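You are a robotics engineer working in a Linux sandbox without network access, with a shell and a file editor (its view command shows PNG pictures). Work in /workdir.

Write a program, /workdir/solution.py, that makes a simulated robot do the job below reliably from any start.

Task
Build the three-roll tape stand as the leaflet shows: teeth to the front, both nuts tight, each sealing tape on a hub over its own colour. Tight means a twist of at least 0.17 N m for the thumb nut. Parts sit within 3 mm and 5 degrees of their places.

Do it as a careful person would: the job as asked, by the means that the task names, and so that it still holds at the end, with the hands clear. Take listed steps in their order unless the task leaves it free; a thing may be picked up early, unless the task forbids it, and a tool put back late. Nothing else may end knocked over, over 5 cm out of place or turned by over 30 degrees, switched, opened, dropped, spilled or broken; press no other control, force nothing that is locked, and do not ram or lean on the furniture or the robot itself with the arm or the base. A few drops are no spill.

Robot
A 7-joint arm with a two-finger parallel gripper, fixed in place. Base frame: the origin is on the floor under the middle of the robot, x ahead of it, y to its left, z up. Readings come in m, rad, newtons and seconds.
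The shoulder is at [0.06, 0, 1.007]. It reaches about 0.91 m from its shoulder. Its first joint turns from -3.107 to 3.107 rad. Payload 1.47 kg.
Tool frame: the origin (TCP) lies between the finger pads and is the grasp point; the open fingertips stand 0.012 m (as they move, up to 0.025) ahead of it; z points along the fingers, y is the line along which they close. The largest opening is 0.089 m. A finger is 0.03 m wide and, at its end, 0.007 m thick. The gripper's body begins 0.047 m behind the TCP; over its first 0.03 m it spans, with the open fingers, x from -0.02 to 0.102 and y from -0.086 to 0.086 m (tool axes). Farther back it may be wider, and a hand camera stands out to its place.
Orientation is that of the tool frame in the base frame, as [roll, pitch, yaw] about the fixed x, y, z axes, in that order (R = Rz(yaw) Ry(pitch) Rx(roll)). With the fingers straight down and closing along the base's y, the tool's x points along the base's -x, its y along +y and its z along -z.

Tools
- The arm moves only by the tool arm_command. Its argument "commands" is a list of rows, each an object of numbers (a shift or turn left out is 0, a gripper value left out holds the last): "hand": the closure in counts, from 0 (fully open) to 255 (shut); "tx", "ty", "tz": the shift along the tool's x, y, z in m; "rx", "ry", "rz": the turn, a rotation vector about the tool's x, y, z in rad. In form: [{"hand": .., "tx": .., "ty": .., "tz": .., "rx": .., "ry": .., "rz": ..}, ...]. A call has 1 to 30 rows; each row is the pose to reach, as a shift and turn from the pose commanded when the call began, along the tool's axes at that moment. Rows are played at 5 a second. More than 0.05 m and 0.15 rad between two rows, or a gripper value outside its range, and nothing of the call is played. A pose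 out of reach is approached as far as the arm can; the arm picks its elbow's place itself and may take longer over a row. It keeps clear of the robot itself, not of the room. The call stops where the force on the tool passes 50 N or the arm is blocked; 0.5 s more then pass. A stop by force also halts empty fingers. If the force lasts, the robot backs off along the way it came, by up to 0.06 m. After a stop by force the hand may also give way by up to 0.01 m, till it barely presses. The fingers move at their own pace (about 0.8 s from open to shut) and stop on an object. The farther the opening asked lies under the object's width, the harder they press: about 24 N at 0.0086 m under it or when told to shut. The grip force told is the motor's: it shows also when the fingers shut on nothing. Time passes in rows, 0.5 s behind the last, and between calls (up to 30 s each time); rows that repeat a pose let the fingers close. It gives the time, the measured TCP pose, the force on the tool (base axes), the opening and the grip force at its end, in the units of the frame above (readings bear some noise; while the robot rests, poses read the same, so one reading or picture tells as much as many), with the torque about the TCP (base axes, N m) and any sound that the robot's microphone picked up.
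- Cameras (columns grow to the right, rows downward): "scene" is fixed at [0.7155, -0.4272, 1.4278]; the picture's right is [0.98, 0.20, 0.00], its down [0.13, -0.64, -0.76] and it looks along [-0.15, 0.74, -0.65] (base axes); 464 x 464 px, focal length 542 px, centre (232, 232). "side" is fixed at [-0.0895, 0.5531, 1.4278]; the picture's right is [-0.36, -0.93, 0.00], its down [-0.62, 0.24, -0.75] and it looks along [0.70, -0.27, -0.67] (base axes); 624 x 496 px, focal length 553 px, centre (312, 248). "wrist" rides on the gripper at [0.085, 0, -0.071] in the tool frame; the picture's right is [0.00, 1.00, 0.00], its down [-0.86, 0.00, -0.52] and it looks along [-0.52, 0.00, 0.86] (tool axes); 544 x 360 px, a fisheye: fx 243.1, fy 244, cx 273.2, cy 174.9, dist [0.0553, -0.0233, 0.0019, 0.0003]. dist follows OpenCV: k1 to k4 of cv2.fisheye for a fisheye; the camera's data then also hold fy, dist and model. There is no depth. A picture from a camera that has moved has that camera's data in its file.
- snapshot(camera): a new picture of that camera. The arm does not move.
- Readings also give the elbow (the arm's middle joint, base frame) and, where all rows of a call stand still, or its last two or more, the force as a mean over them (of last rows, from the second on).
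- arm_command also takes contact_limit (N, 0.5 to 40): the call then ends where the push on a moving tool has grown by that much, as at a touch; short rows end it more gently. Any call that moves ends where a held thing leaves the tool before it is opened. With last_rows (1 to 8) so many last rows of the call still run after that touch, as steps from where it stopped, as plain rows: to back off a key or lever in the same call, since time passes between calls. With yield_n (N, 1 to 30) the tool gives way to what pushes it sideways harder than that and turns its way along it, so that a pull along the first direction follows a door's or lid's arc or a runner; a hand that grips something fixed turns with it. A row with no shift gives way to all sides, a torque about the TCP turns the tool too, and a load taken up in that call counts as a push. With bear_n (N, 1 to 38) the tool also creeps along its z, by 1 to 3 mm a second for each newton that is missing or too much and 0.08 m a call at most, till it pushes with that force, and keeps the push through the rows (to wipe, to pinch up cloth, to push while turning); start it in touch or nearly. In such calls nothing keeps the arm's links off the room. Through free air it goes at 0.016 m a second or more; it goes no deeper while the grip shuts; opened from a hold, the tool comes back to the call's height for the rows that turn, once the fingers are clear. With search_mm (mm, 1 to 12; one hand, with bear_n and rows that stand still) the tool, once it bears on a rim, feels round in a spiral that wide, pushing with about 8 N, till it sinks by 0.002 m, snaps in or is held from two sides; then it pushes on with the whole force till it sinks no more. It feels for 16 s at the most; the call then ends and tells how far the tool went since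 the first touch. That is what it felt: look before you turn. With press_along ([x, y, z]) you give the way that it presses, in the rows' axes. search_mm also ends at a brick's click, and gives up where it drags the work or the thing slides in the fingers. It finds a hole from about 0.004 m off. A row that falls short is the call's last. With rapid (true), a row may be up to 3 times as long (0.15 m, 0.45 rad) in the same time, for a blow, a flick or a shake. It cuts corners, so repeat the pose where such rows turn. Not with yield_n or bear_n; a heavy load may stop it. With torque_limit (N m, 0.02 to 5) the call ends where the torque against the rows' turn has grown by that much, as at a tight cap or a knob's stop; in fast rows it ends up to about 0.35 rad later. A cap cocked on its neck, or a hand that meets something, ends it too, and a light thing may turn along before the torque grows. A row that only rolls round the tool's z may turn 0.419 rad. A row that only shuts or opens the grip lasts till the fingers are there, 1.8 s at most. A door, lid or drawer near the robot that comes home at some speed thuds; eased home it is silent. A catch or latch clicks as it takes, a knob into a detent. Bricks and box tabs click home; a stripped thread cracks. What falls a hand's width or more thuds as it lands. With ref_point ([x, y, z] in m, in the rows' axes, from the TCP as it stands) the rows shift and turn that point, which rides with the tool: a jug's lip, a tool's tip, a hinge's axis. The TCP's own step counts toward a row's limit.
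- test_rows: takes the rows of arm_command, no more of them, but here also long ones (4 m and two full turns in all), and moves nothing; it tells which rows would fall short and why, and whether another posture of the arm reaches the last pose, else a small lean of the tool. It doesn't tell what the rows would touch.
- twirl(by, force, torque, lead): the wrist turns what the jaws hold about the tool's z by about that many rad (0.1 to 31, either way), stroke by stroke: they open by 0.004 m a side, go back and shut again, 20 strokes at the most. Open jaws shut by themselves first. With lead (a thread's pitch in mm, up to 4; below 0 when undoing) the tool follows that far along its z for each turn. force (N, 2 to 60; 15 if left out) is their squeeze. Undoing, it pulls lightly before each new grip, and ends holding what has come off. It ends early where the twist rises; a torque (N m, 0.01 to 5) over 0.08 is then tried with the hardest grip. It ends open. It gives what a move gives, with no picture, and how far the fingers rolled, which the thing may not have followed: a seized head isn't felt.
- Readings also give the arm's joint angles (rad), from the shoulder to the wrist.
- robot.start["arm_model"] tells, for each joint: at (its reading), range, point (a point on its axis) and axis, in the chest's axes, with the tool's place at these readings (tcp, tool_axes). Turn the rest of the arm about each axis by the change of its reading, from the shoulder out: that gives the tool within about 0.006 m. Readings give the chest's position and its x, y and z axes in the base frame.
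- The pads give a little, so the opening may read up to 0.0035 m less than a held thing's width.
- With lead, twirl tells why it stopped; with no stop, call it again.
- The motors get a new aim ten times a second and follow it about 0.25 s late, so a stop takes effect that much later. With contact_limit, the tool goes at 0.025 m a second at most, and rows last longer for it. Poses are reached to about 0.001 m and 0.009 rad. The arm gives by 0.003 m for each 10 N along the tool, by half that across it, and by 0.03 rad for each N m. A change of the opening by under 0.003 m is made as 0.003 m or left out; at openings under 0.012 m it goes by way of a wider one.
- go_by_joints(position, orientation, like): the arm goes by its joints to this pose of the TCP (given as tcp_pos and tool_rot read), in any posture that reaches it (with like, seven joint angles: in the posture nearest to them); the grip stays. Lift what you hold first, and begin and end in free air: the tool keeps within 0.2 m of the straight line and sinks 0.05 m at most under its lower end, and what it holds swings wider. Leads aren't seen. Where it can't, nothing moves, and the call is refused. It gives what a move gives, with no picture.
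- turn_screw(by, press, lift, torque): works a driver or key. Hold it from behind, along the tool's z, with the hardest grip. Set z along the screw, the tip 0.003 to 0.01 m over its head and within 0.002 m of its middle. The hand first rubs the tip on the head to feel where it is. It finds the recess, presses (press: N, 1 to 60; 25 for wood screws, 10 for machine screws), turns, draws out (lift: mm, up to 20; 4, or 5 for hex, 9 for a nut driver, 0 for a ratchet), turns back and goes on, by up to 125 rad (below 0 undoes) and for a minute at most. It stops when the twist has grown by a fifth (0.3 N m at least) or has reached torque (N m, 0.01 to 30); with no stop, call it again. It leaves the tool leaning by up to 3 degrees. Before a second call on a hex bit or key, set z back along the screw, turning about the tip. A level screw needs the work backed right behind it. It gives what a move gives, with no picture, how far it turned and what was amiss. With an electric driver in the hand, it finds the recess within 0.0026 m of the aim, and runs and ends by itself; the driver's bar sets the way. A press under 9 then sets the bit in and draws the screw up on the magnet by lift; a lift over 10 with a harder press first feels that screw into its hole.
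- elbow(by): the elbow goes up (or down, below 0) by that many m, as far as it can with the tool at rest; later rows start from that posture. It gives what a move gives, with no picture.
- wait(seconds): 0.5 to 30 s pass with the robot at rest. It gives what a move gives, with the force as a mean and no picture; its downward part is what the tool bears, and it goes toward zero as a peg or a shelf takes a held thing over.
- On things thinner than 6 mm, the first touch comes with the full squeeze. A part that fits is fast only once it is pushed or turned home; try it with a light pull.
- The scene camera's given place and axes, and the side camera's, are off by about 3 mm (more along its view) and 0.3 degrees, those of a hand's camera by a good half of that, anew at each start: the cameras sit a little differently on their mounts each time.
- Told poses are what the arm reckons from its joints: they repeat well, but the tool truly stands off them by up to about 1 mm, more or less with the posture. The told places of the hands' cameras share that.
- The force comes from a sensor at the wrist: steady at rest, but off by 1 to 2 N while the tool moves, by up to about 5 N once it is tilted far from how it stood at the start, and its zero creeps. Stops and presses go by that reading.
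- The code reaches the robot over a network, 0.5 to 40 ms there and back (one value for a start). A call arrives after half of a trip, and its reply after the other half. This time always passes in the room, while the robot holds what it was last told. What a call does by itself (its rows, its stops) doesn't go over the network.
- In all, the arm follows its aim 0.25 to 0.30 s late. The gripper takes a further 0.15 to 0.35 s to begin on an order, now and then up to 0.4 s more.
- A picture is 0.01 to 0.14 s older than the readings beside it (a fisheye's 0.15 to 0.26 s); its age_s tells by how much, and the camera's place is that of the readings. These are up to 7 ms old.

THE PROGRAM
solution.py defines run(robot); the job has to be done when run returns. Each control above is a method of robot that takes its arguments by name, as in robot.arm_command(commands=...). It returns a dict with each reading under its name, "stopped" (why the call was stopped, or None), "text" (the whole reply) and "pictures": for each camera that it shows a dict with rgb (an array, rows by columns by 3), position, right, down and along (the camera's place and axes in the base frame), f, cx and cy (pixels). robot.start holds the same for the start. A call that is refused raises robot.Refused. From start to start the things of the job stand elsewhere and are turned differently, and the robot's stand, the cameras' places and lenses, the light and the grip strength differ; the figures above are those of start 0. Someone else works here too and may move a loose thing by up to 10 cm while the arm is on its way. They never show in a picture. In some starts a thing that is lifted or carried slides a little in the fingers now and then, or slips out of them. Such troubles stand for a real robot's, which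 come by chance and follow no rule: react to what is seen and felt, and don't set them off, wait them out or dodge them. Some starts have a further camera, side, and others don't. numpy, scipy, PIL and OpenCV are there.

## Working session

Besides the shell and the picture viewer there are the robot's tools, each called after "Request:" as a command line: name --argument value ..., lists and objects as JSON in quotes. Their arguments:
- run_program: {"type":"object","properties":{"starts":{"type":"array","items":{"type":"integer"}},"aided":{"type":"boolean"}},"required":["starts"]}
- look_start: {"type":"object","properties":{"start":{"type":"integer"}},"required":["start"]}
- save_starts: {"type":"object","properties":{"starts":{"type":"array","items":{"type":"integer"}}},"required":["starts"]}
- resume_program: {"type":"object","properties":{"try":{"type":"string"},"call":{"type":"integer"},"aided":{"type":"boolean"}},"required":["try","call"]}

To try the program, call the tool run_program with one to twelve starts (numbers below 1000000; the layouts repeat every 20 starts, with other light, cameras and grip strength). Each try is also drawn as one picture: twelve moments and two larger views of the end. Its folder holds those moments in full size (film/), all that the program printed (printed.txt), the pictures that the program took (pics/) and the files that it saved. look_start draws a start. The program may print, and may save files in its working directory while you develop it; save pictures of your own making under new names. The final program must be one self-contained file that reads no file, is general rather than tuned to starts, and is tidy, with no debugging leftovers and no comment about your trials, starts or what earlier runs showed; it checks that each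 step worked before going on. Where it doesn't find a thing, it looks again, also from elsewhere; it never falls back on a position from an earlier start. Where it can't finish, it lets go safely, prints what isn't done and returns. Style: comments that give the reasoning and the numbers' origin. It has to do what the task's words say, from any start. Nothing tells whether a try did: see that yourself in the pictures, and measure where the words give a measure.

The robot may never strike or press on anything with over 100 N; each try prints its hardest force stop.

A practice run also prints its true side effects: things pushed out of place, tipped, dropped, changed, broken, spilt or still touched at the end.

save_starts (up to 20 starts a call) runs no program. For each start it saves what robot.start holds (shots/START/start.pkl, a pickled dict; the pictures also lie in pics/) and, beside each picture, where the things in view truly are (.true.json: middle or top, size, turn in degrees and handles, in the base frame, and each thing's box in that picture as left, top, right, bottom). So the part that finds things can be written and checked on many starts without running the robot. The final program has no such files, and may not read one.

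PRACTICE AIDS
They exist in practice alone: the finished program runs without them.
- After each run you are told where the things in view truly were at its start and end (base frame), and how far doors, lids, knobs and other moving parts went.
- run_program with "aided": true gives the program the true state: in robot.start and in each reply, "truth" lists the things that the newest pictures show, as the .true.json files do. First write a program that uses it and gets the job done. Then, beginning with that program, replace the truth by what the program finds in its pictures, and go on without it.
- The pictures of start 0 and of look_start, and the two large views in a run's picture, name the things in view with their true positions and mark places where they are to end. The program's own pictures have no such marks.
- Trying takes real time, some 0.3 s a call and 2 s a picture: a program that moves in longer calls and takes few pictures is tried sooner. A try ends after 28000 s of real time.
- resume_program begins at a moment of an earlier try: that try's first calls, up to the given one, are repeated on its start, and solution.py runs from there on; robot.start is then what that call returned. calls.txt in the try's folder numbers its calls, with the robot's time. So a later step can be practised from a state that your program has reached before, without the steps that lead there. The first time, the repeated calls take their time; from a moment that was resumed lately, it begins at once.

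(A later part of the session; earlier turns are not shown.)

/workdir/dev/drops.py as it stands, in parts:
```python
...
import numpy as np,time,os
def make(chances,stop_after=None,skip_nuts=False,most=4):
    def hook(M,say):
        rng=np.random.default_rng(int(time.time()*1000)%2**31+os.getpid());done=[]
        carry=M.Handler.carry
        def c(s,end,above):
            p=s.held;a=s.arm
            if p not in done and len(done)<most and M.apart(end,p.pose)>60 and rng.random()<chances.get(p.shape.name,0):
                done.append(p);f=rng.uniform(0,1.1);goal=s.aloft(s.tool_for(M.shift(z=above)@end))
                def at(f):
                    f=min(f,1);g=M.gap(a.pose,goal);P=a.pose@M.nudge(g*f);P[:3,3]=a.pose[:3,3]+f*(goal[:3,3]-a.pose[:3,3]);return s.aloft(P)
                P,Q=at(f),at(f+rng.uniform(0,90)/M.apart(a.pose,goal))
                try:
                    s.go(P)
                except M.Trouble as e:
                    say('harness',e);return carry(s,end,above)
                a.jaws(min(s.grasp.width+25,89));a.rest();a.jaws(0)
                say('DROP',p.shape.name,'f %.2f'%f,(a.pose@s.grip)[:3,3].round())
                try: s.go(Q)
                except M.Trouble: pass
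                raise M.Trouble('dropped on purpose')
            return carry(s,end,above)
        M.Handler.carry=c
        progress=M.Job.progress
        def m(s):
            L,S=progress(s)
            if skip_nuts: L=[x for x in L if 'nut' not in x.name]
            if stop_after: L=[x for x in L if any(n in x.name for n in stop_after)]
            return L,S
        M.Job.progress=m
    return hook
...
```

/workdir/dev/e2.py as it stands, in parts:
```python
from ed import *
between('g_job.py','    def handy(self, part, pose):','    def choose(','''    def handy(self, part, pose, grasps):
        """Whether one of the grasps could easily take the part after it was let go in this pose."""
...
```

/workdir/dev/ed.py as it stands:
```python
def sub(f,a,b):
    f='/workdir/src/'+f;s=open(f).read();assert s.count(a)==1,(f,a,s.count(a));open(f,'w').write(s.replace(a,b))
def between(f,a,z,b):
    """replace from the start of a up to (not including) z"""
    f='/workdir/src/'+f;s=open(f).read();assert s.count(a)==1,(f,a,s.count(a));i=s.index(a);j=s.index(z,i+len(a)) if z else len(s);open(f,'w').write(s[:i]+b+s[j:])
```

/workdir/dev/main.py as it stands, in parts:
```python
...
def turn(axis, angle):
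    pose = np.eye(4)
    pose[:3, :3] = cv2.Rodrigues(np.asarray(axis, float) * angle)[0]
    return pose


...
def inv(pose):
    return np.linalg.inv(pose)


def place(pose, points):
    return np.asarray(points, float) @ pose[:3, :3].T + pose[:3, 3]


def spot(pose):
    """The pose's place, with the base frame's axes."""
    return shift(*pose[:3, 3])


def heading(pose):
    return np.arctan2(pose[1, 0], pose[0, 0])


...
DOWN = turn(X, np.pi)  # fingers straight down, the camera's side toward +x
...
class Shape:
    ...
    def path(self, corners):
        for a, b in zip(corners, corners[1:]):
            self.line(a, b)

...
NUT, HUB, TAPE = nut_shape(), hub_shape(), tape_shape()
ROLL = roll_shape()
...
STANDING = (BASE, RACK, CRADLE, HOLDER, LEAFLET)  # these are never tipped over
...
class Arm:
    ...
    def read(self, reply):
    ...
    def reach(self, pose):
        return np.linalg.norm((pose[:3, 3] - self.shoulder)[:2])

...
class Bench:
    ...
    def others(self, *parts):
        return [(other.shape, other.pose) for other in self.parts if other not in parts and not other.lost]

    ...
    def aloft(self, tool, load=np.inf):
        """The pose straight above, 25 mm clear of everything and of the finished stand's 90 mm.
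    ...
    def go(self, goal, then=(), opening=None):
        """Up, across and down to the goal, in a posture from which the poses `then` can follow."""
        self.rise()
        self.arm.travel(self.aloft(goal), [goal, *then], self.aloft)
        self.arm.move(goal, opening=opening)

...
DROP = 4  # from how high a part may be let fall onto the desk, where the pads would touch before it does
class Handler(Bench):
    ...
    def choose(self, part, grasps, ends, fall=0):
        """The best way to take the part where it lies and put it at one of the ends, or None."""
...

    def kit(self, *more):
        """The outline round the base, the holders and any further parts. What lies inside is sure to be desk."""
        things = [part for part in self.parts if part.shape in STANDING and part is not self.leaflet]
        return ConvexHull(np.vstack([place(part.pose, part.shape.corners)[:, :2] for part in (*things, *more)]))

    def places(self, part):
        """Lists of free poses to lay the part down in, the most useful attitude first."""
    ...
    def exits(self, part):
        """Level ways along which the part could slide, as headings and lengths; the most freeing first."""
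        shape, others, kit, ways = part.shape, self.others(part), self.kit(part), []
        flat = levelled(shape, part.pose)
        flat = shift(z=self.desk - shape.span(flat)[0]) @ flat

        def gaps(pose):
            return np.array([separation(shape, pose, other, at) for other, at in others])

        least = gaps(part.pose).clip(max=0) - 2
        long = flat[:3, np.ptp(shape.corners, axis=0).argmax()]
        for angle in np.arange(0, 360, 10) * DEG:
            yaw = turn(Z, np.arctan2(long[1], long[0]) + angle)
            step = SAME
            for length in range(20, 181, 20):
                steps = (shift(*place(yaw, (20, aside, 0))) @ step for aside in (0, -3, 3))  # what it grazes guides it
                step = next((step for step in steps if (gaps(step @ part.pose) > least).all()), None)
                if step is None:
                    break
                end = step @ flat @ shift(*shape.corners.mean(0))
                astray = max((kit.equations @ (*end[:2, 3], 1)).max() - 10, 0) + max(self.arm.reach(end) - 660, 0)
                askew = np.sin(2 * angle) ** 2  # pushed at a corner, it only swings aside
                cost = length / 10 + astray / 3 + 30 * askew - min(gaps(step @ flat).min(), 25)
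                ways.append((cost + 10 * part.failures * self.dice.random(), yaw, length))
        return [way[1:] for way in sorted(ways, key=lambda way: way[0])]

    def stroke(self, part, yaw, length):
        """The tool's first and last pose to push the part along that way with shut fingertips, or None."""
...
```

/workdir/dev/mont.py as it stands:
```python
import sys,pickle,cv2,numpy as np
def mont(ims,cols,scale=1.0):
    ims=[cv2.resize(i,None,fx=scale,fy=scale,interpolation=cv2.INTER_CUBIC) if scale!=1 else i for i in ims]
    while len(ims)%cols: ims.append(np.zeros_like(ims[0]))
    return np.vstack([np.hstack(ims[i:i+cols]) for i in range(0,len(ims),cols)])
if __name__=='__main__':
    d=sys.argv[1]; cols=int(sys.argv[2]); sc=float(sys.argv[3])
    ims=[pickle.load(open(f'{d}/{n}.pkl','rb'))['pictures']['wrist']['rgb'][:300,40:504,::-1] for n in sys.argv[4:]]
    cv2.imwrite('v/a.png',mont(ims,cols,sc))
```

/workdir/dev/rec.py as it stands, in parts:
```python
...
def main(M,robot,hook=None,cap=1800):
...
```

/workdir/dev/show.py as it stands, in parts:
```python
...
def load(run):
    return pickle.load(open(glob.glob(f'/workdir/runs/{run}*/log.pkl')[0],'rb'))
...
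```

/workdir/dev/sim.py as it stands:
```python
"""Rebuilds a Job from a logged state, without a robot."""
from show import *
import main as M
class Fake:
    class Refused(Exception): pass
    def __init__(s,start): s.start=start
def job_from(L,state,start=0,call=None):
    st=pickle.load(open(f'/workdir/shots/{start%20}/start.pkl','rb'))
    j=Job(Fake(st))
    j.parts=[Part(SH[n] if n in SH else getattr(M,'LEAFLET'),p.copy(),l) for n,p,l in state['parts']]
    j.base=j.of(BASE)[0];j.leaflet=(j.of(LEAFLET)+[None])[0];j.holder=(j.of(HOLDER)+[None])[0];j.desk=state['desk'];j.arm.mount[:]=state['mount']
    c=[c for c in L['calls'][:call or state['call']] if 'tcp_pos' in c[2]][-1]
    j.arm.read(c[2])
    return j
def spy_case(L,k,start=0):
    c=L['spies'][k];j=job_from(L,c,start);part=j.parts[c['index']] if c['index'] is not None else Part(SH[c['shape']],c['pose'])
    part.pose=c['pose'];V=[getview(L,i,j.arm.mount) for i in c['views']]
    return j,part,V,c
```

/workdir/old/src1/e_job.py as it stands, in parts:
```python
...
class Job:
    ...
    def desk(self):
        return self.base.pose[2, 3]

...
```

```bash
cd /workdir/dev; grep -n "kit(" ../src/*.py; cat > e3.py <<'EOF'
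from ed import *
sub('g_job.py','''    def kit(self, *more):
        """The outline round the base, the holders and any further parts. What lies inside is sure to be desk."""
        things = [part for part in self.parts if part.shape in STANDING and part is not self.leaflet]
        return ConvexHull(np.vstack([place(part.pose, part.shape.corners)[:, :2] for part in (*things, *more)]))
''','''    def kit(self):
        """The outline round the base and the holders. What lies inside is sure to be desk."""
        things = [part for part in self.parts if part.shape in STANDING and part is not self.leaflet]
        return ConvexHull(np.vstack([place(part.pose, part.shape.corners)[:, :2] for part in things]))
''')
sub('g_job.py','self.others(part), self.kit(part), []','self.others(part), self.kit(), []')
sub('g_job.py','''        least = gaps(part.pose).clip(max=0) - 2
''','''        def outside(pose):
            return (kit.equations @ (*place(pose, shape.corners.mean(0))[:2], 1)).max()

        least = gaps(part.pose).clip(max=0) - 2
''')
between('g_job.py','''                if step is None:
''','''                askew =''','''                # The desk may end 35 mm outside the kit, so a part is never pushed farther out than 30.
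                if step is None or outside(step @ flat) > max(outside(flat), 30):
                    break
                astray = max(outside(step @ flat) - 10, 0) + max(self.arm.reach(step @ flat) - 660, 0)
''')
EOF
python e3.py; sh build.sh; sed -n '/def exits/,/def stroke/p' main.py; cat tr.sh; cat lg.sh ev.sh; grep -c RAKE ../runs/*/log.txt | grep -v ":0"
```

```text
../src/g_job.py:64:    def kit(self, *more):
../src/g_job.py:75:        kit, spots = self.kit(), []
../src/g_job.py:192:        shape, others, kit, ways = part.shape, self.others(part), self.kit(part), []
    def exits(self, part):
        """Level ways along which the part could slide, as headings and lengths; the most freeing first."""
        shape, others, kit, ways = part.shape, self.others(part), self.kit(), []
        flat = levelled(shape, part.pose)
        flat = shift(z=self.desk - shape.span(flat)[0]) @ flat

        def gaps(pose):
            return np.array([separation(shape, pose, other, at) for other, at in others])

        def outside(pose):
            return (kit.equations @ (*place(pose, shape.corners.mean(0))[:2], 1)).max()

        least = gaps(part.pose).clip(max=0) - 2
        long = flat[:3, np.ptp(shape.corners, axis=0).argmax()]
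        for angle in np.arange(0, 360, 10) * DEG:
            yaw = turn(Z, np.arctan2(long[1], long[0]) + angle)
            step = SAME
            for length in range(20, 181, 20):
                steps = (shift(*place(yaw, (20, aside, 0))) @ step for aside in (0, -3, 3))  # what it grazes guides it
                step = next((step for step in steps if (gaps(step @ part.pose) > least).all()), None)
                # The desk may end 35 mm outside the kit, so a part is never pushed farther out than 30.
                if step is None or outside(step @ flat) > max(outside(flat), 30):
                    break
                astray = max(outside(step @ flat) - 10, 0) + max(self.arm.reach(step @ flat) - 660, 0)
                askew = np.sin(2 * angle) ** 2  # pushed at a corner, it only swings aside
                cost = length / 10 + astray / 3 + 30 * askew - min(gaps(step @ flat).min(), 25)
                ways.append((cost + 10 * part.failures * self.dice.random(), yaw, length))
        return [way[1:] for way in sorted(ways, key=lambda way: way[0])]

    def stroke(self, part, yaw, length):
#!/bin/sh
# tr.sh RUN [n]: troubles in each start of a run
for d in /workdir/runs/$1_*; do echo "== ${d##*/} $(tail -1 $d/log.txt | cut -c1-60)"; grep -E "Trying|GONE|REFUSED|STOP|NEWKEY|WEAK|offer False|RAKE|tight False" $d/log.txt | grep -v "it sank and bears" | sed -E 's/\[([0-9]+) v([0-9]+) [0-9]+s\]/\1/; s/REFUSED (go_by_joints).*/REFUSED/; s/; the commanded.*//; s/ +/ /g' | cut -c1-100 | uniq -c | sed -E 's/^ +1 //' | head -${2:-8}; done
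#!/bin/sh
# lg.sh RUN [from] [n]: the events of a run
grep -vE "refit.*[0-9] $|  best |  stays |  feel left [0-3]\.|  offer True|  held .*[0-9] $" /workdir/runs/$1*/log.txt | cut -c1-${4:-150} | tail -n +${2:-1} | head -n ${3:-40}
#!/bin/sh
# ev.sh RUN [n] [width]: the events of a run from its first drop or trouble on, without repeats
grep -vE "refit.*[0-9] $|  best |  stays |  feel left [0-3]\.|  offer True|  held .*[0-9] $|ADVANCE.*\[\]$" /workdir/runs/$1*/log.txt | awk '/DROP|Trying|GONE|SLID/{f=1} f' | sed -E 's/\[([0-9]+) v([0-9]+) [0-9]+s\]/\1 v\2/' | awk '{k=$0; sub(/^[0-9]+ v[0-9]+/,"",k); if (c[k]++<2) print}' | cut -c1-${3:-140} | head -n ${2:-30}
../runs/024_start42/log.txt:2
../runs/025_start42/log.txt:1
../runs/026_start42/log.txt:4
../runs/027_start45/log.txt:1
../runs/028_start47/log.txt:4
../runs/029_start50/log.txt:1
../runs/029_start51/log.txt:44
../runs/029_start52/log.txt:1
../runs/029_start55/log.txt:1
../runs/029_start56/log.txt:2
../runs/029_start57/log.txt:1
../runs/029_start59/log.txt:46
../runs/030_start65/log.txt:1
../runs/030_start70/log.txt:3
../runs/032_start74/log.txt:1
```

```bash
cd /workdir/dev; cat show.py | head -20; cat > t33.py <<'EOF'
"""the rakes of earlier runs: which stroke would be chosen now?"""
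from sim import *
import sys,re,time
for run in sys.argv[1:]:
    L=pickle.load(open(f'/workdir/runs/{run}/log.pkl','rb'));start=int(run.split('start')[1])
    R=[l for l in open(f'/workdir/runs/{run}/log.txt') if 'RAKE' in l][:2]
    for l in R:
        call=int(l[1:].split()[0]);st=[s for s in L['states'] if s['call']<=call][-1]
        j=job_from(L,st,start);at=np.array(re.findall(r'\[([-\d. ]+)\]',l)[0].split(),float)
        part=min([p for p in j.parts if p.shape not in STANDING],key=lambda p:np.linalg.norm(p.pose[:3,3]-at))
        kit=j.kit();o=(kit.equations@(*place(part.pose,part.shape.corners.mean(0))[:2],1)).max()
        w=next(((y,n) for y,n in j.exits(part)[:60] if j.stroke(part,y,n)),None)
        print(run,l.split('RAKE')[1].strip(),'| outside %.0f now'%o,w and (w[1]*w[0][:2,0]).round(),flush=True)
EOF
python t33.py 024_start42 026_start42 027_start45 028_start47 029_start50 029_start52 029_start55 > o1.txt 2>&1 & python t33.py 029_start56 029_start57 030_start65 030_start70 032_start74 029_start51 029_start59; wait; cat o1.txt
```

```text
from main import *
import pickle,sys,glob,os
from mont import mont
np.set_printoptions(precision=2,suppress=True,linewidth=200)
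SH={s.name:s for s in (BASE,PLATE,ROD,BAR,NUT,HUB,TAPE,RACK,ROLL,CRADLE,HOLDER,LEAFLET)}
def load(run):
    return pickle.load(open(glob.glob(f'/workdir/runs/{run}*/log.pkl')[0],'rb'))
def getview(L,i,mount=None):
    d=L['views'][i];return View(d['picture'],d['tool'],d['width'],d['mount'].copy() if mount is None else mount)
def draw(v,items,sc=2,box=(40,0,504,312),gain=1.0):
    im=cv2.resize((v.rgb[:,:,::-1]*gain).clip(0,255).astype(np.uint8),None,fx=sc,fy=sc,interpolation=cv2.INTER_CUBIC)
    for sh,p,col in items:
        P,_=sh.outline(place(inv(p),v.camera[:3,3]));P=place(p,P)
        if sh.name!='pads':P=P[v.sees(P)]
        for u in v.project(P): cv2.circle(im,tuple((((u+.5)*sc-.5)*8).astype(int).tolist()),8 if sc>2 else 6,col,-1,cv2.LINE_AA,3)
    x0,y0,x1,y1=[int(b*sc) for b in box];return im[y0:y1,x0:x1]
def byview(L,i,sc=2,box=(40,0,504,312),gain=1.3,only_last=True):
    F=[f for f in L['fits'] if i in f['views']]
    v=getview(L,i,F[-1]['mount'] if F else None)
    if only_last:
029_start56 tape on its hub False [510. 278. 782.] [0. 0. 0.] | outside -104 now None
029_start56 tape on its hub False [510. 278. 782.] [0. 0. 0.] | outside -104 now None
029_start57 roll hub True [636. 226. 747.] [34. 20.  0.] | outside -56 now [-19.  -7.]
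030_start65 cheek plate True [348. 528. 758.] [-12. -14.   0.] | outside -24 now [-13. -15.]
030_start70 tape on its hub True [409. 334. 782.] [ -7. -18.   0.] | outside -131 now [10. 17.]
030_start70 tape on its hub True [409. 334. 782.] [ -4. -19.   0.] | outside -129 now [10. 17.]
032_start74 cheek plate True [445. 452. 749.] [12. 15.  0.] | outside -45 now [12. 16.]
029_start51 roll hub False [ 391. -444.  761.] [0. 0. 0.] | outside -36 now None
029_start51 roll hub False [ 391. -444.  761.] [0. 0. 0.] | outside -36 now None
029_start59 tape on its hub False [667. 486. 757.] [0. 0. 0.] | outside 41 now None
029_start59 tape on its hub False [667. 486. 757.] [0. 0. 0.] | outside 41 now None
024_start42 cheek plate True [366. 581. 755.] [-75.   0.   0.] [([-0.4, 0.1, 0.0], None)] | outside -54 now [ 13. -15.]
024_start42 cheek plate True [365. 580. 756.] [-56.  21.   0.] [([-0.2, 0.1, 0.0], None)] | outside -54 now [-15. -13.]
026_start42 cheek plate True [366. 581. 755.] [-74.   0.   0.] | outside -54 now [ 13. -15.]
026_start42 cheek plate True [360. 585. 752.] [-74.   0.   0.] | outside -54 now [ 13. -15.]
027_start45 cheek plate True [522. 467. 735.] [13.  4.  0.] | outside -25 now [20. -2.]
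028_start47 cheek plate True [312. 389. 758.] [ 43. -11.   0.] | outside -78 now [29. 28.]
028_start47 cheek plate True [321. 392. 755.] [ 21. -21.   0.] | outside -78 now [29. 28.]
029_start50 roll hub True [533. 190. 750.] [ 4. 19.  0.] | outside -95 now [ 42. 113.]
029_start52 tape on its hub True [594. 189. 757.] [-83. -54.   0.] | outside -86 now None
029_start55 roll hub True [687. 324. 748.] [-39.  -5.   0.] | outside -37 now [  2. -20.]
```

```bash
cd /workdir/dev; cp main.py new.py; cp ../old/v2.py main.py; sed 's/kit=j.kit();/kit=j.kit();/' t33.py > t33b.py; python t33b.py 029_start52; cp new.py main.py; rm new.py t33b.py; cat > t34.py <<'EOF'
from sim import *
import sys,re,time
for run in sys.argv[1:]:
    L=pickle.load(open(f'/workdir/runs/{run}/log.pkl','rb'));start=int(run.split('start')[1])
    R=[l for l in open(f'/workdir/runs/{run}/log.txt') if 'RAKE' in l][:1]
    for l in R:
        call=int(l[1:].split()[0]);st=[s for s in L['states'] if s['call']<=call][-1]
        j=job_from(L,st,start);at=np.array(re.findall(r'\[([-\d. ]+)\]',l)[0].split(),float)
        part=min([p for p in j.parts if p.shape not in STANDING],key=lambda p:np.linalg.norm(p.pose[:3,3]-at))
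        t=time.time();w=None
        for k,ends in enumerate(j.places(part)):
            w=ends and j.choose(part,j.handling[part.shape].turning,ends,DROP)
            if w: break
        print(run,part.shape.name,part.pose[2,:3].round(2),'reach %.0f'%j.arm.reach(part.pose),k,w and (w.grasp.width,w.end[:3,3].round(),w.end[2,:3].round(1)),'%.0fs'%(time.time()-t),flush=True)
EOF
python t34.py 029_start52 029_start56 029_start51 > o1.txt & python t34.py 029_start59 030_start70 030_start65; wait; cat o1.txt
```

```text
029_start52 tape on its hub True [594. 189. 757.] [-83. -54.   0.] | outside -86 now None
029_start59 tape on its hub [-1.  0. -0.] reach 778 4 (58, array([393., 311., 758.]), array([-1.,  0.,  0.])) 31s
030_start70 tape on its hub [-1.  0.  0.] reach 465 4 (24, array([404., 133., 758.]), array([-1.,  0.,  0.])) 27s
030_start65 cheek plate [ 0.92  0.03 -0.4 ] reach 583 14 None 14s
029_start52 cheek plate [0. 0. 1.] reach 566 14 None 18s
029_start56 tape on its hub [-1.  0. -0.] reach 529 4 (24, array([435., 147., 759.]), array([-1.,  0.,  0.])) 36s
029_start51 roll hub [-0.67  0.    0.74] reach 554 5 None 66s
```

```bash
cd /workdir/dev; sh ev.sh 029_start51 24 150; cat > t35.py <<'EOF'
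from sim import *
import re
run='029_start51';start=51
L=pickle.load(open(f'/workdir/runs/{run}/log.pkl','rb'))
l=[l for l in open(f'/workdir/runs/{run}/log.txt') if 'RAKE' in l][0]
call=int(l[1:].split()[0]);st=[s for s in L['states'] if s['call']<=call][-1]
j=job_from(L,st,start)
for p in j.parts:
    if p.shape in (HUB,TAPE,ROLL): print(p.shape.name,place(inv(j.holder.pose),p.pose[:3,3]).round(),(inv(j.holder.pose)@p.pose)[:3,2].round(2),p.lost)
EOF
python t35.py
```

```text
164 v30   held cheek plate [ 0.1  0.   5.1 -0.4  1.6  1.2] 0.66 w12.0 err [ 0. -0.  1.] tilt 1 SLID
171 v31   feel left 10.7 calls 2 [-0.1 -0.4 -0.4]
   STOP 173 arm_command stopped in row 3: it sank and bears again, or is held from two sides; the commanded pose i
180 v32 choose cheek plate ('cost 0.0 w12 lean 0/0 room 19.7', [471.0, -142.0, 744.0], [0.0, 0.0, 1.0])
213 v38 choose guide rod ('cost 0.0 w8 lean 45/45 room 4.5', [526.0, -178.0, 781.0], [-1.0, 0.0, 0.0])
248 v44 choose tear bar ('cost 0.0 w20 lean 25/25 room 5.1', [548.0, -160.0, 788.0], [0.0, 0.0, 1.0])
277 v49   feel left 19.2 calls 2 [ 0.  -0.5  1. ]
   STOP 279 arm_command stopped in row 3: it sank and bears again, or is held from two sides; the commanded pose i
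286 v50 choose thumb nut ('cost 0.0 w24 lean 0/0 room 3.5', [603.0, -229.0, 808.0], [0.0, 0.0, 1.0])
353 v58   tight True [(6.3, ''), (6.3, ''), (6.3, ''), (6.3, ''), (6.3, ''), (6.3, ''), (0.3, 'twist')] [0.2, 0.2, 0.34, 0.32]
354 v58 choose thumb nut ('cost 0.0 w24 lean 0/0 room 3.5', [494.0, -92.0, 808.0], [0.0, 0.0, 1.0])
420 v66   tight True [(6.3, ''), (6.3, ''), (6.3, ''), (6.3, ''), (6.3, ''), (6.3, ''), (0.4, 'twist')] [0.23, 0.29]
421 v66 choose roll hub ('cost 0.0 w31 lean 30/30 room 11.7', [470.0, -442.0, 766.0], [0.0, 0.0, 1.0])
449 v71   feel left 13.8 calls 2 [ 0.2 -0.4  0.6]
455 v72 choose tape on its hub ('cost 0.6 w58 lean 60/-30 room 1.2', [517.0, -241.0, 790.0], [-1.0, 0.0, 0.0])
473 v74   feel left 6.6 calls 2 [0.3 1.7 1.1]
Trying again: the fingers met something at the tape on its hub
473 v74 ADVANCE ['fitting a roll of tape'] ['tape on its hub']
497 v77 tape is tape on its hub [ 469. -441.  766.] [0. 0. 1.]
498 v77 choose tape on its hub ('cost 0.6 w58 lean 60/-30 room 0.5', [517.0, -241.0, 790.0], [-1.0, 0.0, 0.0])
NEWKEY 517 arm_command heard thud
519 v80 DROP tape on its hub f 0.58 [ 494. -322.  875.]
Trying again: dropped on purpose
537 v83   GONE sealing tape 3 0.09/0.14 [ -7  -1   2   5 -18   0] err [ 14.  39. 123.] tilt 21
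sealing tape [ 28. -90.  37.] [0. 0. 1.] False
tape on its hub [-175.   35.   59.] [-0.75 -0.66  0.  ] False
tape on its hub [-207.    7.   59.] [-0.75 -0.66  0.  ] False
roll hub [ 35. -79.  31.] [-0.38 -0.55  0.74] True
```

```bash
cd /workdir; python - <<'EOF'
s=open('dev/drops.py').read()
s=s.replace("def make(chances,stop_after=None,skip_nuts=False,most=4):","def make(chances,stop_after=None,skip_nuts=False,most=4,tilt=False):")
s=s.replace("""                try:
                    s.go(P)
""","""                if tilt: P=s.aloft(M.spot(P)@M.turn(M.Z,M.heading(P))@M.DOWN@M.turn(M.Y,rng.uniform(-.3,.8))@M.turn(M.X,rng.uniform(-.6,.6)))
                try:
                    s.go(P)
""")
open('dev/drops.py','w').write(s)
EOF
cat > solution.py <<'EOF'
import sys; sys.path.insert(0,'/workdir/dev')
import rec,main,drops
def run(robot):
    rec.main(main,robot,drops.make({'thumb nut':1,'tear bar':1},stop_after=['plate','rod','bar','nut'],tilt=True),cap=2400)
EOF
```

```text
(no output)
```

Request:
run_program --starts '[120,121,122,123,124,125,126,137]' --aided true

```text
start 120: the program ran to its end; ended at 1440 s after 723 calls; force stops 0; side effects: none; picture: runs/038_start120/film.png
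truly, at the start (base frame, m): tape stand base middle [0.628, 0.269, 0.769], turned 118.0 degrees; cheek plate middle [0.418, 0.555, 0.764], turned -36.0 degrees; cheek plate middle [0.447, 0.534, 0.764], turned -36.0 degrees; cheek plate middle [0.476, 0.513, 0.764], turned 144.0 degrees; cheek plate middle [0.505, 0.492, 0.764], turned -36.0 degrees; sealing tape middle [0.778, 0.061, 0.767], turned -51.0 degrees; roll hub middle [0.661, 0.062, 0.756], turned -51.0 degrees; sealing tape middle [0.847, 0.118, 0.767], turned -51.0 degrees; roll hub middle [0.731, 0.119, 0.756], turned -51.0 degrees; sealing tape middle [0.708, 0.004, 0.767], turned -51.0 degrees; roll hub middle [0.801, 0.176, 0.756], turned -51.0 degrees; guide rod middle [0.352, 0.419, 0.75], turned -39.0 degrees; tear bar middle [0.321, 0.38, 0.754], turned -39.0 degrees; thumb nut middle [0.419, 0.197, 0.737], turned -133.0 degrees; thumb nut middle [0.599, 0.084, 0.737], turned -1.0 degrees
truly, at the end (base frame, m): tape stand base middle [0.629, 0.269, 0.769], turned 118.0 degrees; cheek plate middle [0.659, 0.214, 0.772], turned 118.0 degrees; cheek plate middle [0.638, 0.25, 0.772], turned 118.0 degrees; cheek plate middle [0.619, 0.288, 0.772], turned 118.0 degrees; cheek plate middle [0.599, 0.325, 0.772], turned 118.0 degrees; sealing tape middle [0.778, 0.061, 0.767], turned -51.0 degrees; roll hub middle [0.661, 0.062, 0.756], turned -51.0 degrees; sealing tape middle [0.847, 0.118, 0.767], turned -51.0 degrees; roll hub middle [0.731, 0.119, 0.756], turned -51.0 degrees; sealing tape middle [0.708, 0.004, 0.767], turned -51.0 degrees; roll hub middle [0.801, 0.176, 0.756], turned -51.0 degrees; guide rod middle [0.649, 0.279, 0.782], turned -62.0 degrees; tear bar middle [0.673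, 0.294, 0.796], turned 118.0 degrees; thumb nut middle [0.714, 0.216, 0.803], turned 113.0 degrees; thumb nut middle [0.541, 0.256, 0.737], turned 52.0 degrees; bar holder middle [0.335, 0.397, 0.74], turned -39.0 degrees
FAILED TimeoutError('real time cap')
TimeoutError: real time cap

start 121: the program ran to its end; ended at 1202 s after 625 calls; force stops 0; side effects: none; picture: runs/038_start121/film.png
truly, at the start (base frame, m): tape stand base middle [0.532, 0.342, 0.769], turned 149.0 degrees; cheek plate middle [0.345, 0.602, 0.764], turned -53.0 degrees; cheek plate middle [0.366, 0.573, 0.764], turned -53.0 degrees; cheek plate middle [0.388, 0.544, 0.764], turned 127.0 degrees; cheek plate middle [0.409, 0.515, 0.764], turned -53.0 degrees; sealing tape middle [0.686, 0.123, 0.767], turned -48.0 degrees; roll hub middle [0.57, 0.119, 0.756], turned -48.0 degrees; sealing tape middle [0.753, 0.183, 0.767], turned -48.0 degrees; roll hub middle [0.637, 0.179, 0.756], turned -48.0 degrees; sealing tape middle [0.619, 0.064, 0.767], turned -48.0 degrees; roll hub middle [0.704, 0.239, 0.756], turned -48.0 degrees; guide rod middle [0.253, 0.454, 0.75], turned -41.0 degrees; tear bar middle [0.221, 0.417, 0.754], turned -41.0 degrees; thumb nut middle [0.439, 0.243, 0.737], turned 179.0 degrees; thumb nut middle [0.374, 0.211, 0.737], turned -76.0 degrees; roll holder middle [0.668, 0.144, 0.742], turned -48.0 degrees
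truly, at the end (base frame, m): tape stand base middle [0.532, 0.342, 0.769], turned 149.0 degrees; cheek plate middle [0.586, 0.31, 0.772], turned 149.0 degrees; cheek plate middle [0.55, 0.331, 0.772], turned 149.0 degrees; cheek plate middle [0.513, 0.352, 0.772], turned 149.0 degrees; cheek plate middle [0.478, 0.375, 0.772], turned 149.0 degrees; sealing tape middle [0.686, 0.123, 0.767], turned -48.0 degrees; roll hub middle [0.57, 0.119, 0.756], turned -48.0 degrees; sealing tape middle [0.753, 0.183, 0.767], turned -48.0 degrees; roll hub middle [0.637, 0.179, 0.756], turned -48.0 degrees; sealing tape middle [0.619, 0.064, 0.767], turned -48.0 degrees; roll hub middle [0.704, 0.239, 0.756], turned -48.0 degrees; guide rod middle [0.544, 0.36, 0.782], turned -31.0 degrees; tear bar middle [0.557, 0.385, 0.796], turned 149.0 degrees; thumb nut middle [0.633, 0.34, 0.803], turned -81.0 degrees; thumb nut middle [0.482, 0.43, 0.803], turned 16.0 degrees; tape stand leaflet middle [0.72, 0.529, 0.863], turned -38.0 degrees
The tape stand is built.

start 122: the program ran to its end; ended at 1265 s after 625 calls; force stops 0; side effects: none; picture: runs/038_start122/film.png
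truly, at the start (base frame, m): tape stand base middle [0.578, 0.342, 0.769], turned -42.0 degrees; cheek plate middle [0.369, 0.579, 0.764], turned -49.0 degrees; cheek plate middle [0.393, 0.552, 0.764], turned -49.0 degrees; cheek plate middle [0.416, 0.524, 0.764], turned 131.0 degrees; cheek plate middle [0.44, 0.497, 0.764], turned -49.0 degrees; sealing tape middle [0.727, 0.146, 0.767], turned -38.0 degrees; roll hub middle [0.614, 0.12, 0.756], turned -38.0 degrees; sealing tape middle [0.782, 0.217, 0.767], turned -38.0 degrees; roll hub middle [0.669, 0.191, 0.756], turned -38.0 degrees; sealing tape middle [0.672, 0.074, 0.767], turned -38.0 degrees; roll hub middle [0.724, 0.262, 0.756], turned -38.0 degrees; guide rod middle [0.319, 0.384, 0.75], turned -47.0 degrees; tear bar middle [0.282, 0.35, 0.754], turned -47.0 degrees; thumb nut middle [0.513, 0.25, 0.737], turned 52.0 degrees; thumb nut middle [0.468, 0.227, 0.737], turned -58.0 degrees; bar holder middle [0.299, 0.365, 0.74], turned -47.0 degrees
truly, at the end (base frame, m): tape stand base middle [0.564, 0.35, 0.769], turned -49.0 degrees; cheek plate middle [0.523, 0.397, 0.772], turned -49.0 degrees; cheek plate middle [0.551, 0.366, 0.772], turned -49.0 degrees; cheek plate middle [0.415, 0.523, 0.764], turned 130.0 degrees; cheek plate middle [0.44, 0.497, 0.764], turned -49.0 degrees; sealing tape middle [0.727, 0.146, 0.767], turned -38.0 degrees; roll hub middle [0.614, 0.12, 0.756], turned -38.0 degrees; sealing tape middle [0.782, 0.217, 0.767], turned -38.0 degrees; roll hub middle [0.669, 0.191, 0.756], turned -38.0 degrees; sealing tape middle [0.672, 0.074, 0.767], turned -38.0 degrees; roll hub middle [0.724, 0.262, 0.756], turned -38.0 degrees; guide rod middle [0.319, 0.384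, 0.75], turned -47.0 degrees; tear bar middle [0.282, 0.35, 0.754], turned -47.0 degrees; thumb nut middle [0.513, 0.25, 0.737], turned 52.0 degrees; thumb nut middle [0.468, 0.227, 0.737], turned -58.0 degrees; roll holder middle [0.705, 0.163, 0.742], turned -38.0 degrees
FAILED TimeoutError('real time cap')
TimeoutError: real time cap

start 123: the program ran to its end; ended at 1269 s after 656 calls; force stops 0; side effects: none; picture: runs/038_start123/film.png
truly, at the start (base frame, m): tape stand base middle [0.504, -0.159, 0.769], turned -15.0 degrees; cheek plate middle [0.531, 0.169, 0.764], turned -89.0 degrees; cheek plate middle [0.532, 0.133, 0.764], turned -89.0 degrees; cheek plate middle [0.533, 0.097, 0.764], turned 91.0 degrees; cheek plate middle [0.534, 0.061, 0.764], turned -89.0 degrees; sealing tape middle [0.43, -0.429, 0.767], turned -86.0 degrees; roll hub middle [0.335, -0.361, 0.756], turned -86.0 degrees; sealing tape middle [0.52, -0.424, 0.767], turned -86.0 degrees; roll hub middle [0.425, -0.355, 0.756], turned -86.0 degrees; sealing tape middle [0.34, -0.435, 0.767], turned -86.0 degrees; roll hub middle [0.515, -0.35, 0.756], turned -86.0 degrees; guide rod middle [0.35, 0.114, 0.75], turned -91.0 degrees; tear bar middle [0.3, 0.114, 0.754], turned -91.0 degrees; thumb nut middle [0.327, -0.151, 0.737], turned -135.0 degrees; thumb nut middle [0.297, -0.201, 0.737], turned -124.0 degrees; cheek holder middle [0.532, 0.115, 0.737], turned -89.0 degrees
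truly, at the end (base frame, m): tape stand base middle [0.504, -0.159, 0.769], turned -15.0 degrees; cheek plate middle [0.443, -0.143, 0.772], turned -15.0 degrees; cheek plate middle [0.484, -0.153, 0.772], turned -16.0 degrees; cheek plate middle [0.525, -0.165, 0.772], turned -15.0 degrees; cheek plate middle [0.565, -0.176, 0.772], turned -15.0 degrees; sealing tape middle [0.43, -0.429, 0.767], turned -86.0 degrees; roll hub middle [0.335, -0.361, 0.756], turned -86.0 degrees; sealing tape middle [0.52, -0.424, 0.767], turned -86.0 degrees; roll hub middle [0.425, -0.355, 0.756], turned -86.0 degrees; sealing tape middle [0.34, -0.435, 0.767], turned -86.0 degrees; roll hub middle [0.515, -0.35, 0.756], turned -86.0 degrees; guide rod middle [0.499, -0.18, 0.782], turned -15.0 degrees; tear bar middle [0.296, 0.116, 0.75], turned 90.0 degrees; thumb nut middle [0.327, -0.151, 0.737], turned -135.0 degrees; thumb nut middle [0.297, -0.201, 0.737], turned -124.0 degrees; bar holder middle [0.322, 0.114, 0.74], turned -91.0 degrees
truly, parts that move: teal mailer right inner wall turns from 90 (shut) to 0 (open) degrees: 0 at the start, 0 to 0 on the way, 0 at the end
FAILED TimeoutError('real time cap')
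TimeoutError: real time cap

start 124: the program ran to its end; ended at 1634 s after 827 calls; force stops 0; side effects: none; picture: runs/038_start124/film.png
truly, at the start (base frame, m): tape stand base middle [0.554, 0.472, 0.769], turned -123.0 degrees; cheek plate middle [0.335, 0.681, 0.764], turned -37.0 degrees; cheek plate middle [0.363, 0.659, 0.764], turned -37.0 degrees; cheek plate middle [0.392, 0.638, 0.764], turned 143.0 degrees; cheek plate middle [0.421, 0.616, 0.764], turned -37.0 degrees; sealing tape middle [0.722, 0.182, 0.767], turned -42.0 degrees; roll hub middle [0.606, 0.165, 0.756], turned -42.0 degrees; sealing tape middle [0.782, 0.249, 0.767], turned -42.0 degrees; roll hub middle [0.667, 0.232, 0.756], turned -42.0 degrees; sealing tape middle [0.661, 0.115, 0.767], turned -42.0 degrees; roll hub middle [0.727, 0.299, 0.756], turned -42.0 degrees; guide rod middle [0.294, 0.532, 0.75], turned -50.0 degrees; tear bar middle [0.256, 0.501, 0.754], turned -50.0 degrees; thumb nut middle [0.404, 0.376, 0.737], turned 77.0 degrees; thumb nut middle [0.616, 0.35, 0.737], turned -32.0 degrees; roll holder middle [0.701, 0.201, 0.742], turned -42.0 degrees
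truly, at the end (base frame, m): tape stand base middle [0.518, 0.396, 0.769], turned -107.0 degrees; cheek plate middle [0.537, 0.455, 0.772], turned -107.0 degrees; cheek plate middle [0.525, 0.416, 0.772], turned -107.0 degrees; cheek plate middle [0.512, 0.375, 0.772], turned -107.0 degrees; cheek plate middle [0.499, 0.335, 0.772], turned -107.0 degrees; sealing tape middle [0.721, 0.182, 0.767], turned -42.0 degrees; roll hub middle [0.606, 0.164, 0.756], turned -42.0 degrees; sealing tape middle [0.781, 0.249, 0.767], turned -42.0 degrees; roll hub middle [0.666, 0.231, 0.756], turned -42.0 degrees; sealing tape middle [0.661, 0.115, 0.767], turned -42.0 degrees; roll hub middle [0.726, 0.299, 0.756], turned -42.0 degrees; guide rod middle [0.497, 0.403, 0.782], turned 73.0 degrees; tear bar middle [0.471, 0.41, 0.796], turned -107.0 degrees; thumb nut middle [0.444, 0.327, 0.803], turned -36.0 degrees; thumb nut middle [0.497, 0.494, 0.803], turned -25.0 degrees; roll holder middle [0.7, 0.201, 0.742], turned -42.0 degrees
The tape stand is built.

start 125: the program ran to its end; ended at 1438 s after 729 calls; force stops 0; side effects: ts nut2 on the floor; picture: runs/038_start125/film.png
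truly, at the start (base frame, m): tape stand base middle [0.553, 0.303, 0.769], turned 8.0 degrees; cheek plate middle [0.348, 0.529, 0.764], turned -35.0 degrees; cheek plate middle [0.378, 0.508, 0.764], turned -35.0 degrees; cheek plate middle [0.407, 0.487, 0.764], turned 145.0 degrees; cheek plate middle [0.436, 0.467, 0.764], turned -35.0 degrees; sealing tape middle [0.777, 0.089, 0.767], turned -43.0 degrees; roll hub middle [0.661, 0.074, 0.756], turned -43.0 degrees; sealing tape middle [0.838, 0.155, 0.767], turned -43.0 degrees; roll hub middle [0.722, 0.14, 0.756], turned -43.0 degrees; sealing tape middle [0.715, 0.024, 0.767], turned -43.0 degrees; roll hub middle [0.784, 0.206, 0.756], turned -43.0 degrees; guide rod middle [0.277, 0.39, 0.75], turned -59.0 degrees; tear bar middle [0.235, 0.365, 0.754], turned -59.0 degrees; thumb nut middle [0.406, 0.183, 0.737], turned 135.0 degrees; thumb nut middle [0.476, 0.109, 0.737], turned 93.0 degrees; bar holder middle [0.254, 0.376, 0.74], turned -59.0 degrees
truly, at the end (base frame, m): tape stand base middle [0.534, 0.299, 0.769], turned -26.0 degrees; cheek plate middle [0.478, 0.326, 0.772], turned -26.0 degrees; cheek plate middle [0.515, 0.309, 0.772], turned -26.0 degrees; cheek plate middle [0.554, 0.29, 0.772], turned -26.0 degrees; cheek plate middle [0.591, 0.271, 0.772], turned -26.0 degrees; sealing tape middle [0.777, 0.089, 0.767], turned -43.0 degrees; roll hub middle [0.661, 0.074, 0.756], turned -43.0 degrees; sealing tape middle [0.838, 0.155, 0.767], turned -43.0 degrees; roll hub middle [0.722, 0.14, 0.756], turned -43.0 degrees; sealing tape middle [0.715, 0.024, 0.767], turned -43.0 degrees; roll hub middle [0.784, 0.206, 0.756], turned -43.0 degrees; guide rod middle [0.525,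 0.279, 0.782], turned -26.0 degrees; tear bar middle [0.512, 0.253, 0.796], turned -26.0 degrees; thumb nut middle [0.433, 0.293, 0.803], turned -111.0 degrees; thumb nut middle [-0.353, 0.296, 0.007], turned -134.0 degrees; cheek holder middle [0.392, 0.498, 0.737], turned -35.0 degrees
FAILED TimeoutError('real time cap')
TimeoutError: real time cap

start 126: the program ran to its end; ended at 1488 s after 827 calls; force stops 0; side effects: ts nut2 is still touched; picture: runs/038_start126/film.png
truly, at the start (base frame, m): tape stand base middle [0.519, 0.275, 0.769], turned -41.0 degrees; cheek plate middle [0.355, 0.523, 0.764], turned -48.0 degrees; cheek plate middle [0.379, 0.496, 0.764], turned -48.0 degrees; cheek plate middle [0.403, 0.469, 0.764], turned 132.0 degrees; cheek plate middle [0.427, 0.443, 0.764], turned -48.0 degrees; sealing tape middle [0.647, 0.043, 0.767], turned -44.0 degrees; roll hub middle [0.531, 0.029, 0.756], turned -44.0 degrees; sealing tape middle [0.709, 0.109, 0.767], turned -44.0 degrees; roll hub middle [0.593, 0.094, 0.756], turned -44.0 degrees; sealing tape middle [0.585, -0.022, 0.767], turned -44.0 degrees; roll hub middle [0.655, 0.16, 0.756], turned -44.0 degrees; guide rod middle [0.261, 0.36, 0.75], turned -73.0 degrees; tear bar middle [0.214, 0.345, 0.754], turned -73.0 degrees; thumb nut middle [0.332, 0.231, 0.737], turned -29.0 degrees; thumb nut middle [0.446, 0.166, 0.737], turned 9.0 degrees; bar holder middle [0.235, 0.352, 0.74], turned -73.0 degrees
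truly, at the end (base frame, m): tape stand base middle [0.519, 0.275, 0.769], turned -41.0 degrees; cheek plate middle [0.472, 0.316, 0.772], turned -40.0 degrees; cheek plate middle [0.503, 0.29, 0.772], turned -41.0 degrees; cheek plate middle [0.535, 0.262, 0.772], turned -40.0 degrees; cheek plate middle [0.567, 0.234, 0.772], turned -40.0 degrees; sealing tape middle [0.647, 0.043, 0.767], turned -44.0 degrees; roll hub middle [0.531, 0.029, 0.756], turned -44.0 degrees; sealing tape middle [0.709, 0.109, 0.767], turned -44.0 degrees; roll hub middle [0.593, 0.094, 0.756], turned -44.0 degrees; sealing tape middle [0.585, -0.022, 0.767], turned -44.0 degrees; roll hub middle [0.655, 0.16, 0.756], turned -44.0 degrees; guide rod middle [0.505, 0.259, 0.782], turned -41.0 degrees; tear bar middle [0.485, 0.237, 0.796], turned -40.0 degrees; thumb nut middle [0.332, 0.231, 0.737], turned -29.0 degrees; thumb nut middle [0.356, 0.344, 0.851], turned 37.0 degrees; bar holder middle [0.236, 0.352, 0.74], turned -73.0 degrees
FAILED TimeoutError('real time cap')
TimeoutError: real time cap

start 137: the program ran to its end; ended at 1323 s after 703 calls; force stops 0; side effects: none; picture: runs/038_start137/film.png
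truly, at the start (base frame, m): tape stand base middle [0.523, 0.294, 0.769], turned -39.0 degrees; cheek plate middle [0.329, 0.546, 0.764], turned -52.0 degrees; cheek plate middle [0.351, 0.517, 0.764], turned -52.0 degrees; cheek plate middle [0.373, 0.489, 0.764], turned 128.0 degrees; cheek plate middle [0.395, 0.46, 0.764], turned -52.0 degrees; sealing tape middle [0.704, 0.098, 0.767], turned -50.0 degrees; roll hub middle [0.588, 0.096, 0.756], turned -50.0 degrees; sealing tape middle [0.773, 0.157, 0.767], turned -50.0 degrees; roll hub middle [0.656, 0.155, 0.756], turned -50.0 degrees; sealing tape middle [0.636, 0.04, 0.767], turned -50.0 degrees; roll hub middle [0.725, 0.213, 0.756], turned -50.0 degrees; guide rod middle [0.239, 0.405, 0.75], turned -42.0 degrees; tear bar middle [0.206, 0.369, 0.754], turned -42.0 degrees; thumb nut middle [0.353, 0.232, 0.737], turned -159.0 degrees; thumb nut middle [0.474, 0.151, 0.737], turned -26.0 degrees; bar holder middle [0.22, 0.385, 0.74], turned -42.0 degrees
truly, at the end (base frame, m): tape stand base middle [0.523, 0.294, 0.769], turned -39.0 degrees; cheek plate middle [0.475, 0.334, 0.772], turned -39.0 degrees; cheek plate middle [0.507, 0.307, 0.772], turned -39.0 degrees; cheek plate middle [0.539, 0.281, 0.772], turned -39.0 degrees; cheek plate middle [0.572, 0.254, 0.772], turned -39.0 degrees; sealing tape middle [0.704, 0.098, 0.767], turned -50.0 degrees; roll hub middle [0.588, 0.096, 0.756], turned -50.0 degrees; sealing tape middle [0.773, 0.157, 0.767], turned -50.0 degrees; roll hub middle [0.656, 0.155, 0.756], turned -50.0 degrees; sealing tape middle [0.636, 0.04, 0.767], turned -50.0 degrees; roll hub middle [0.725, 0.213, 0.756], turned -50.0 degrees; guide rod middle [0.509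, 0.277, 0.782], turned -39.0 degrees; tear bar middle [0.201, 0.362, 0.75], turned 138.0 degrees; thumb nut middle [0.39, 0.233, 0.737], turned 65.0 degrees; thumb nut middle [0.474, 0.151, 0.737], turned -26.0 degrees; bar holder middle [0.22, 0.384, 0.74], turned -42.0 degrees
FAILED TimeoutError('real time cap')
TimeoutError: real time cap
```

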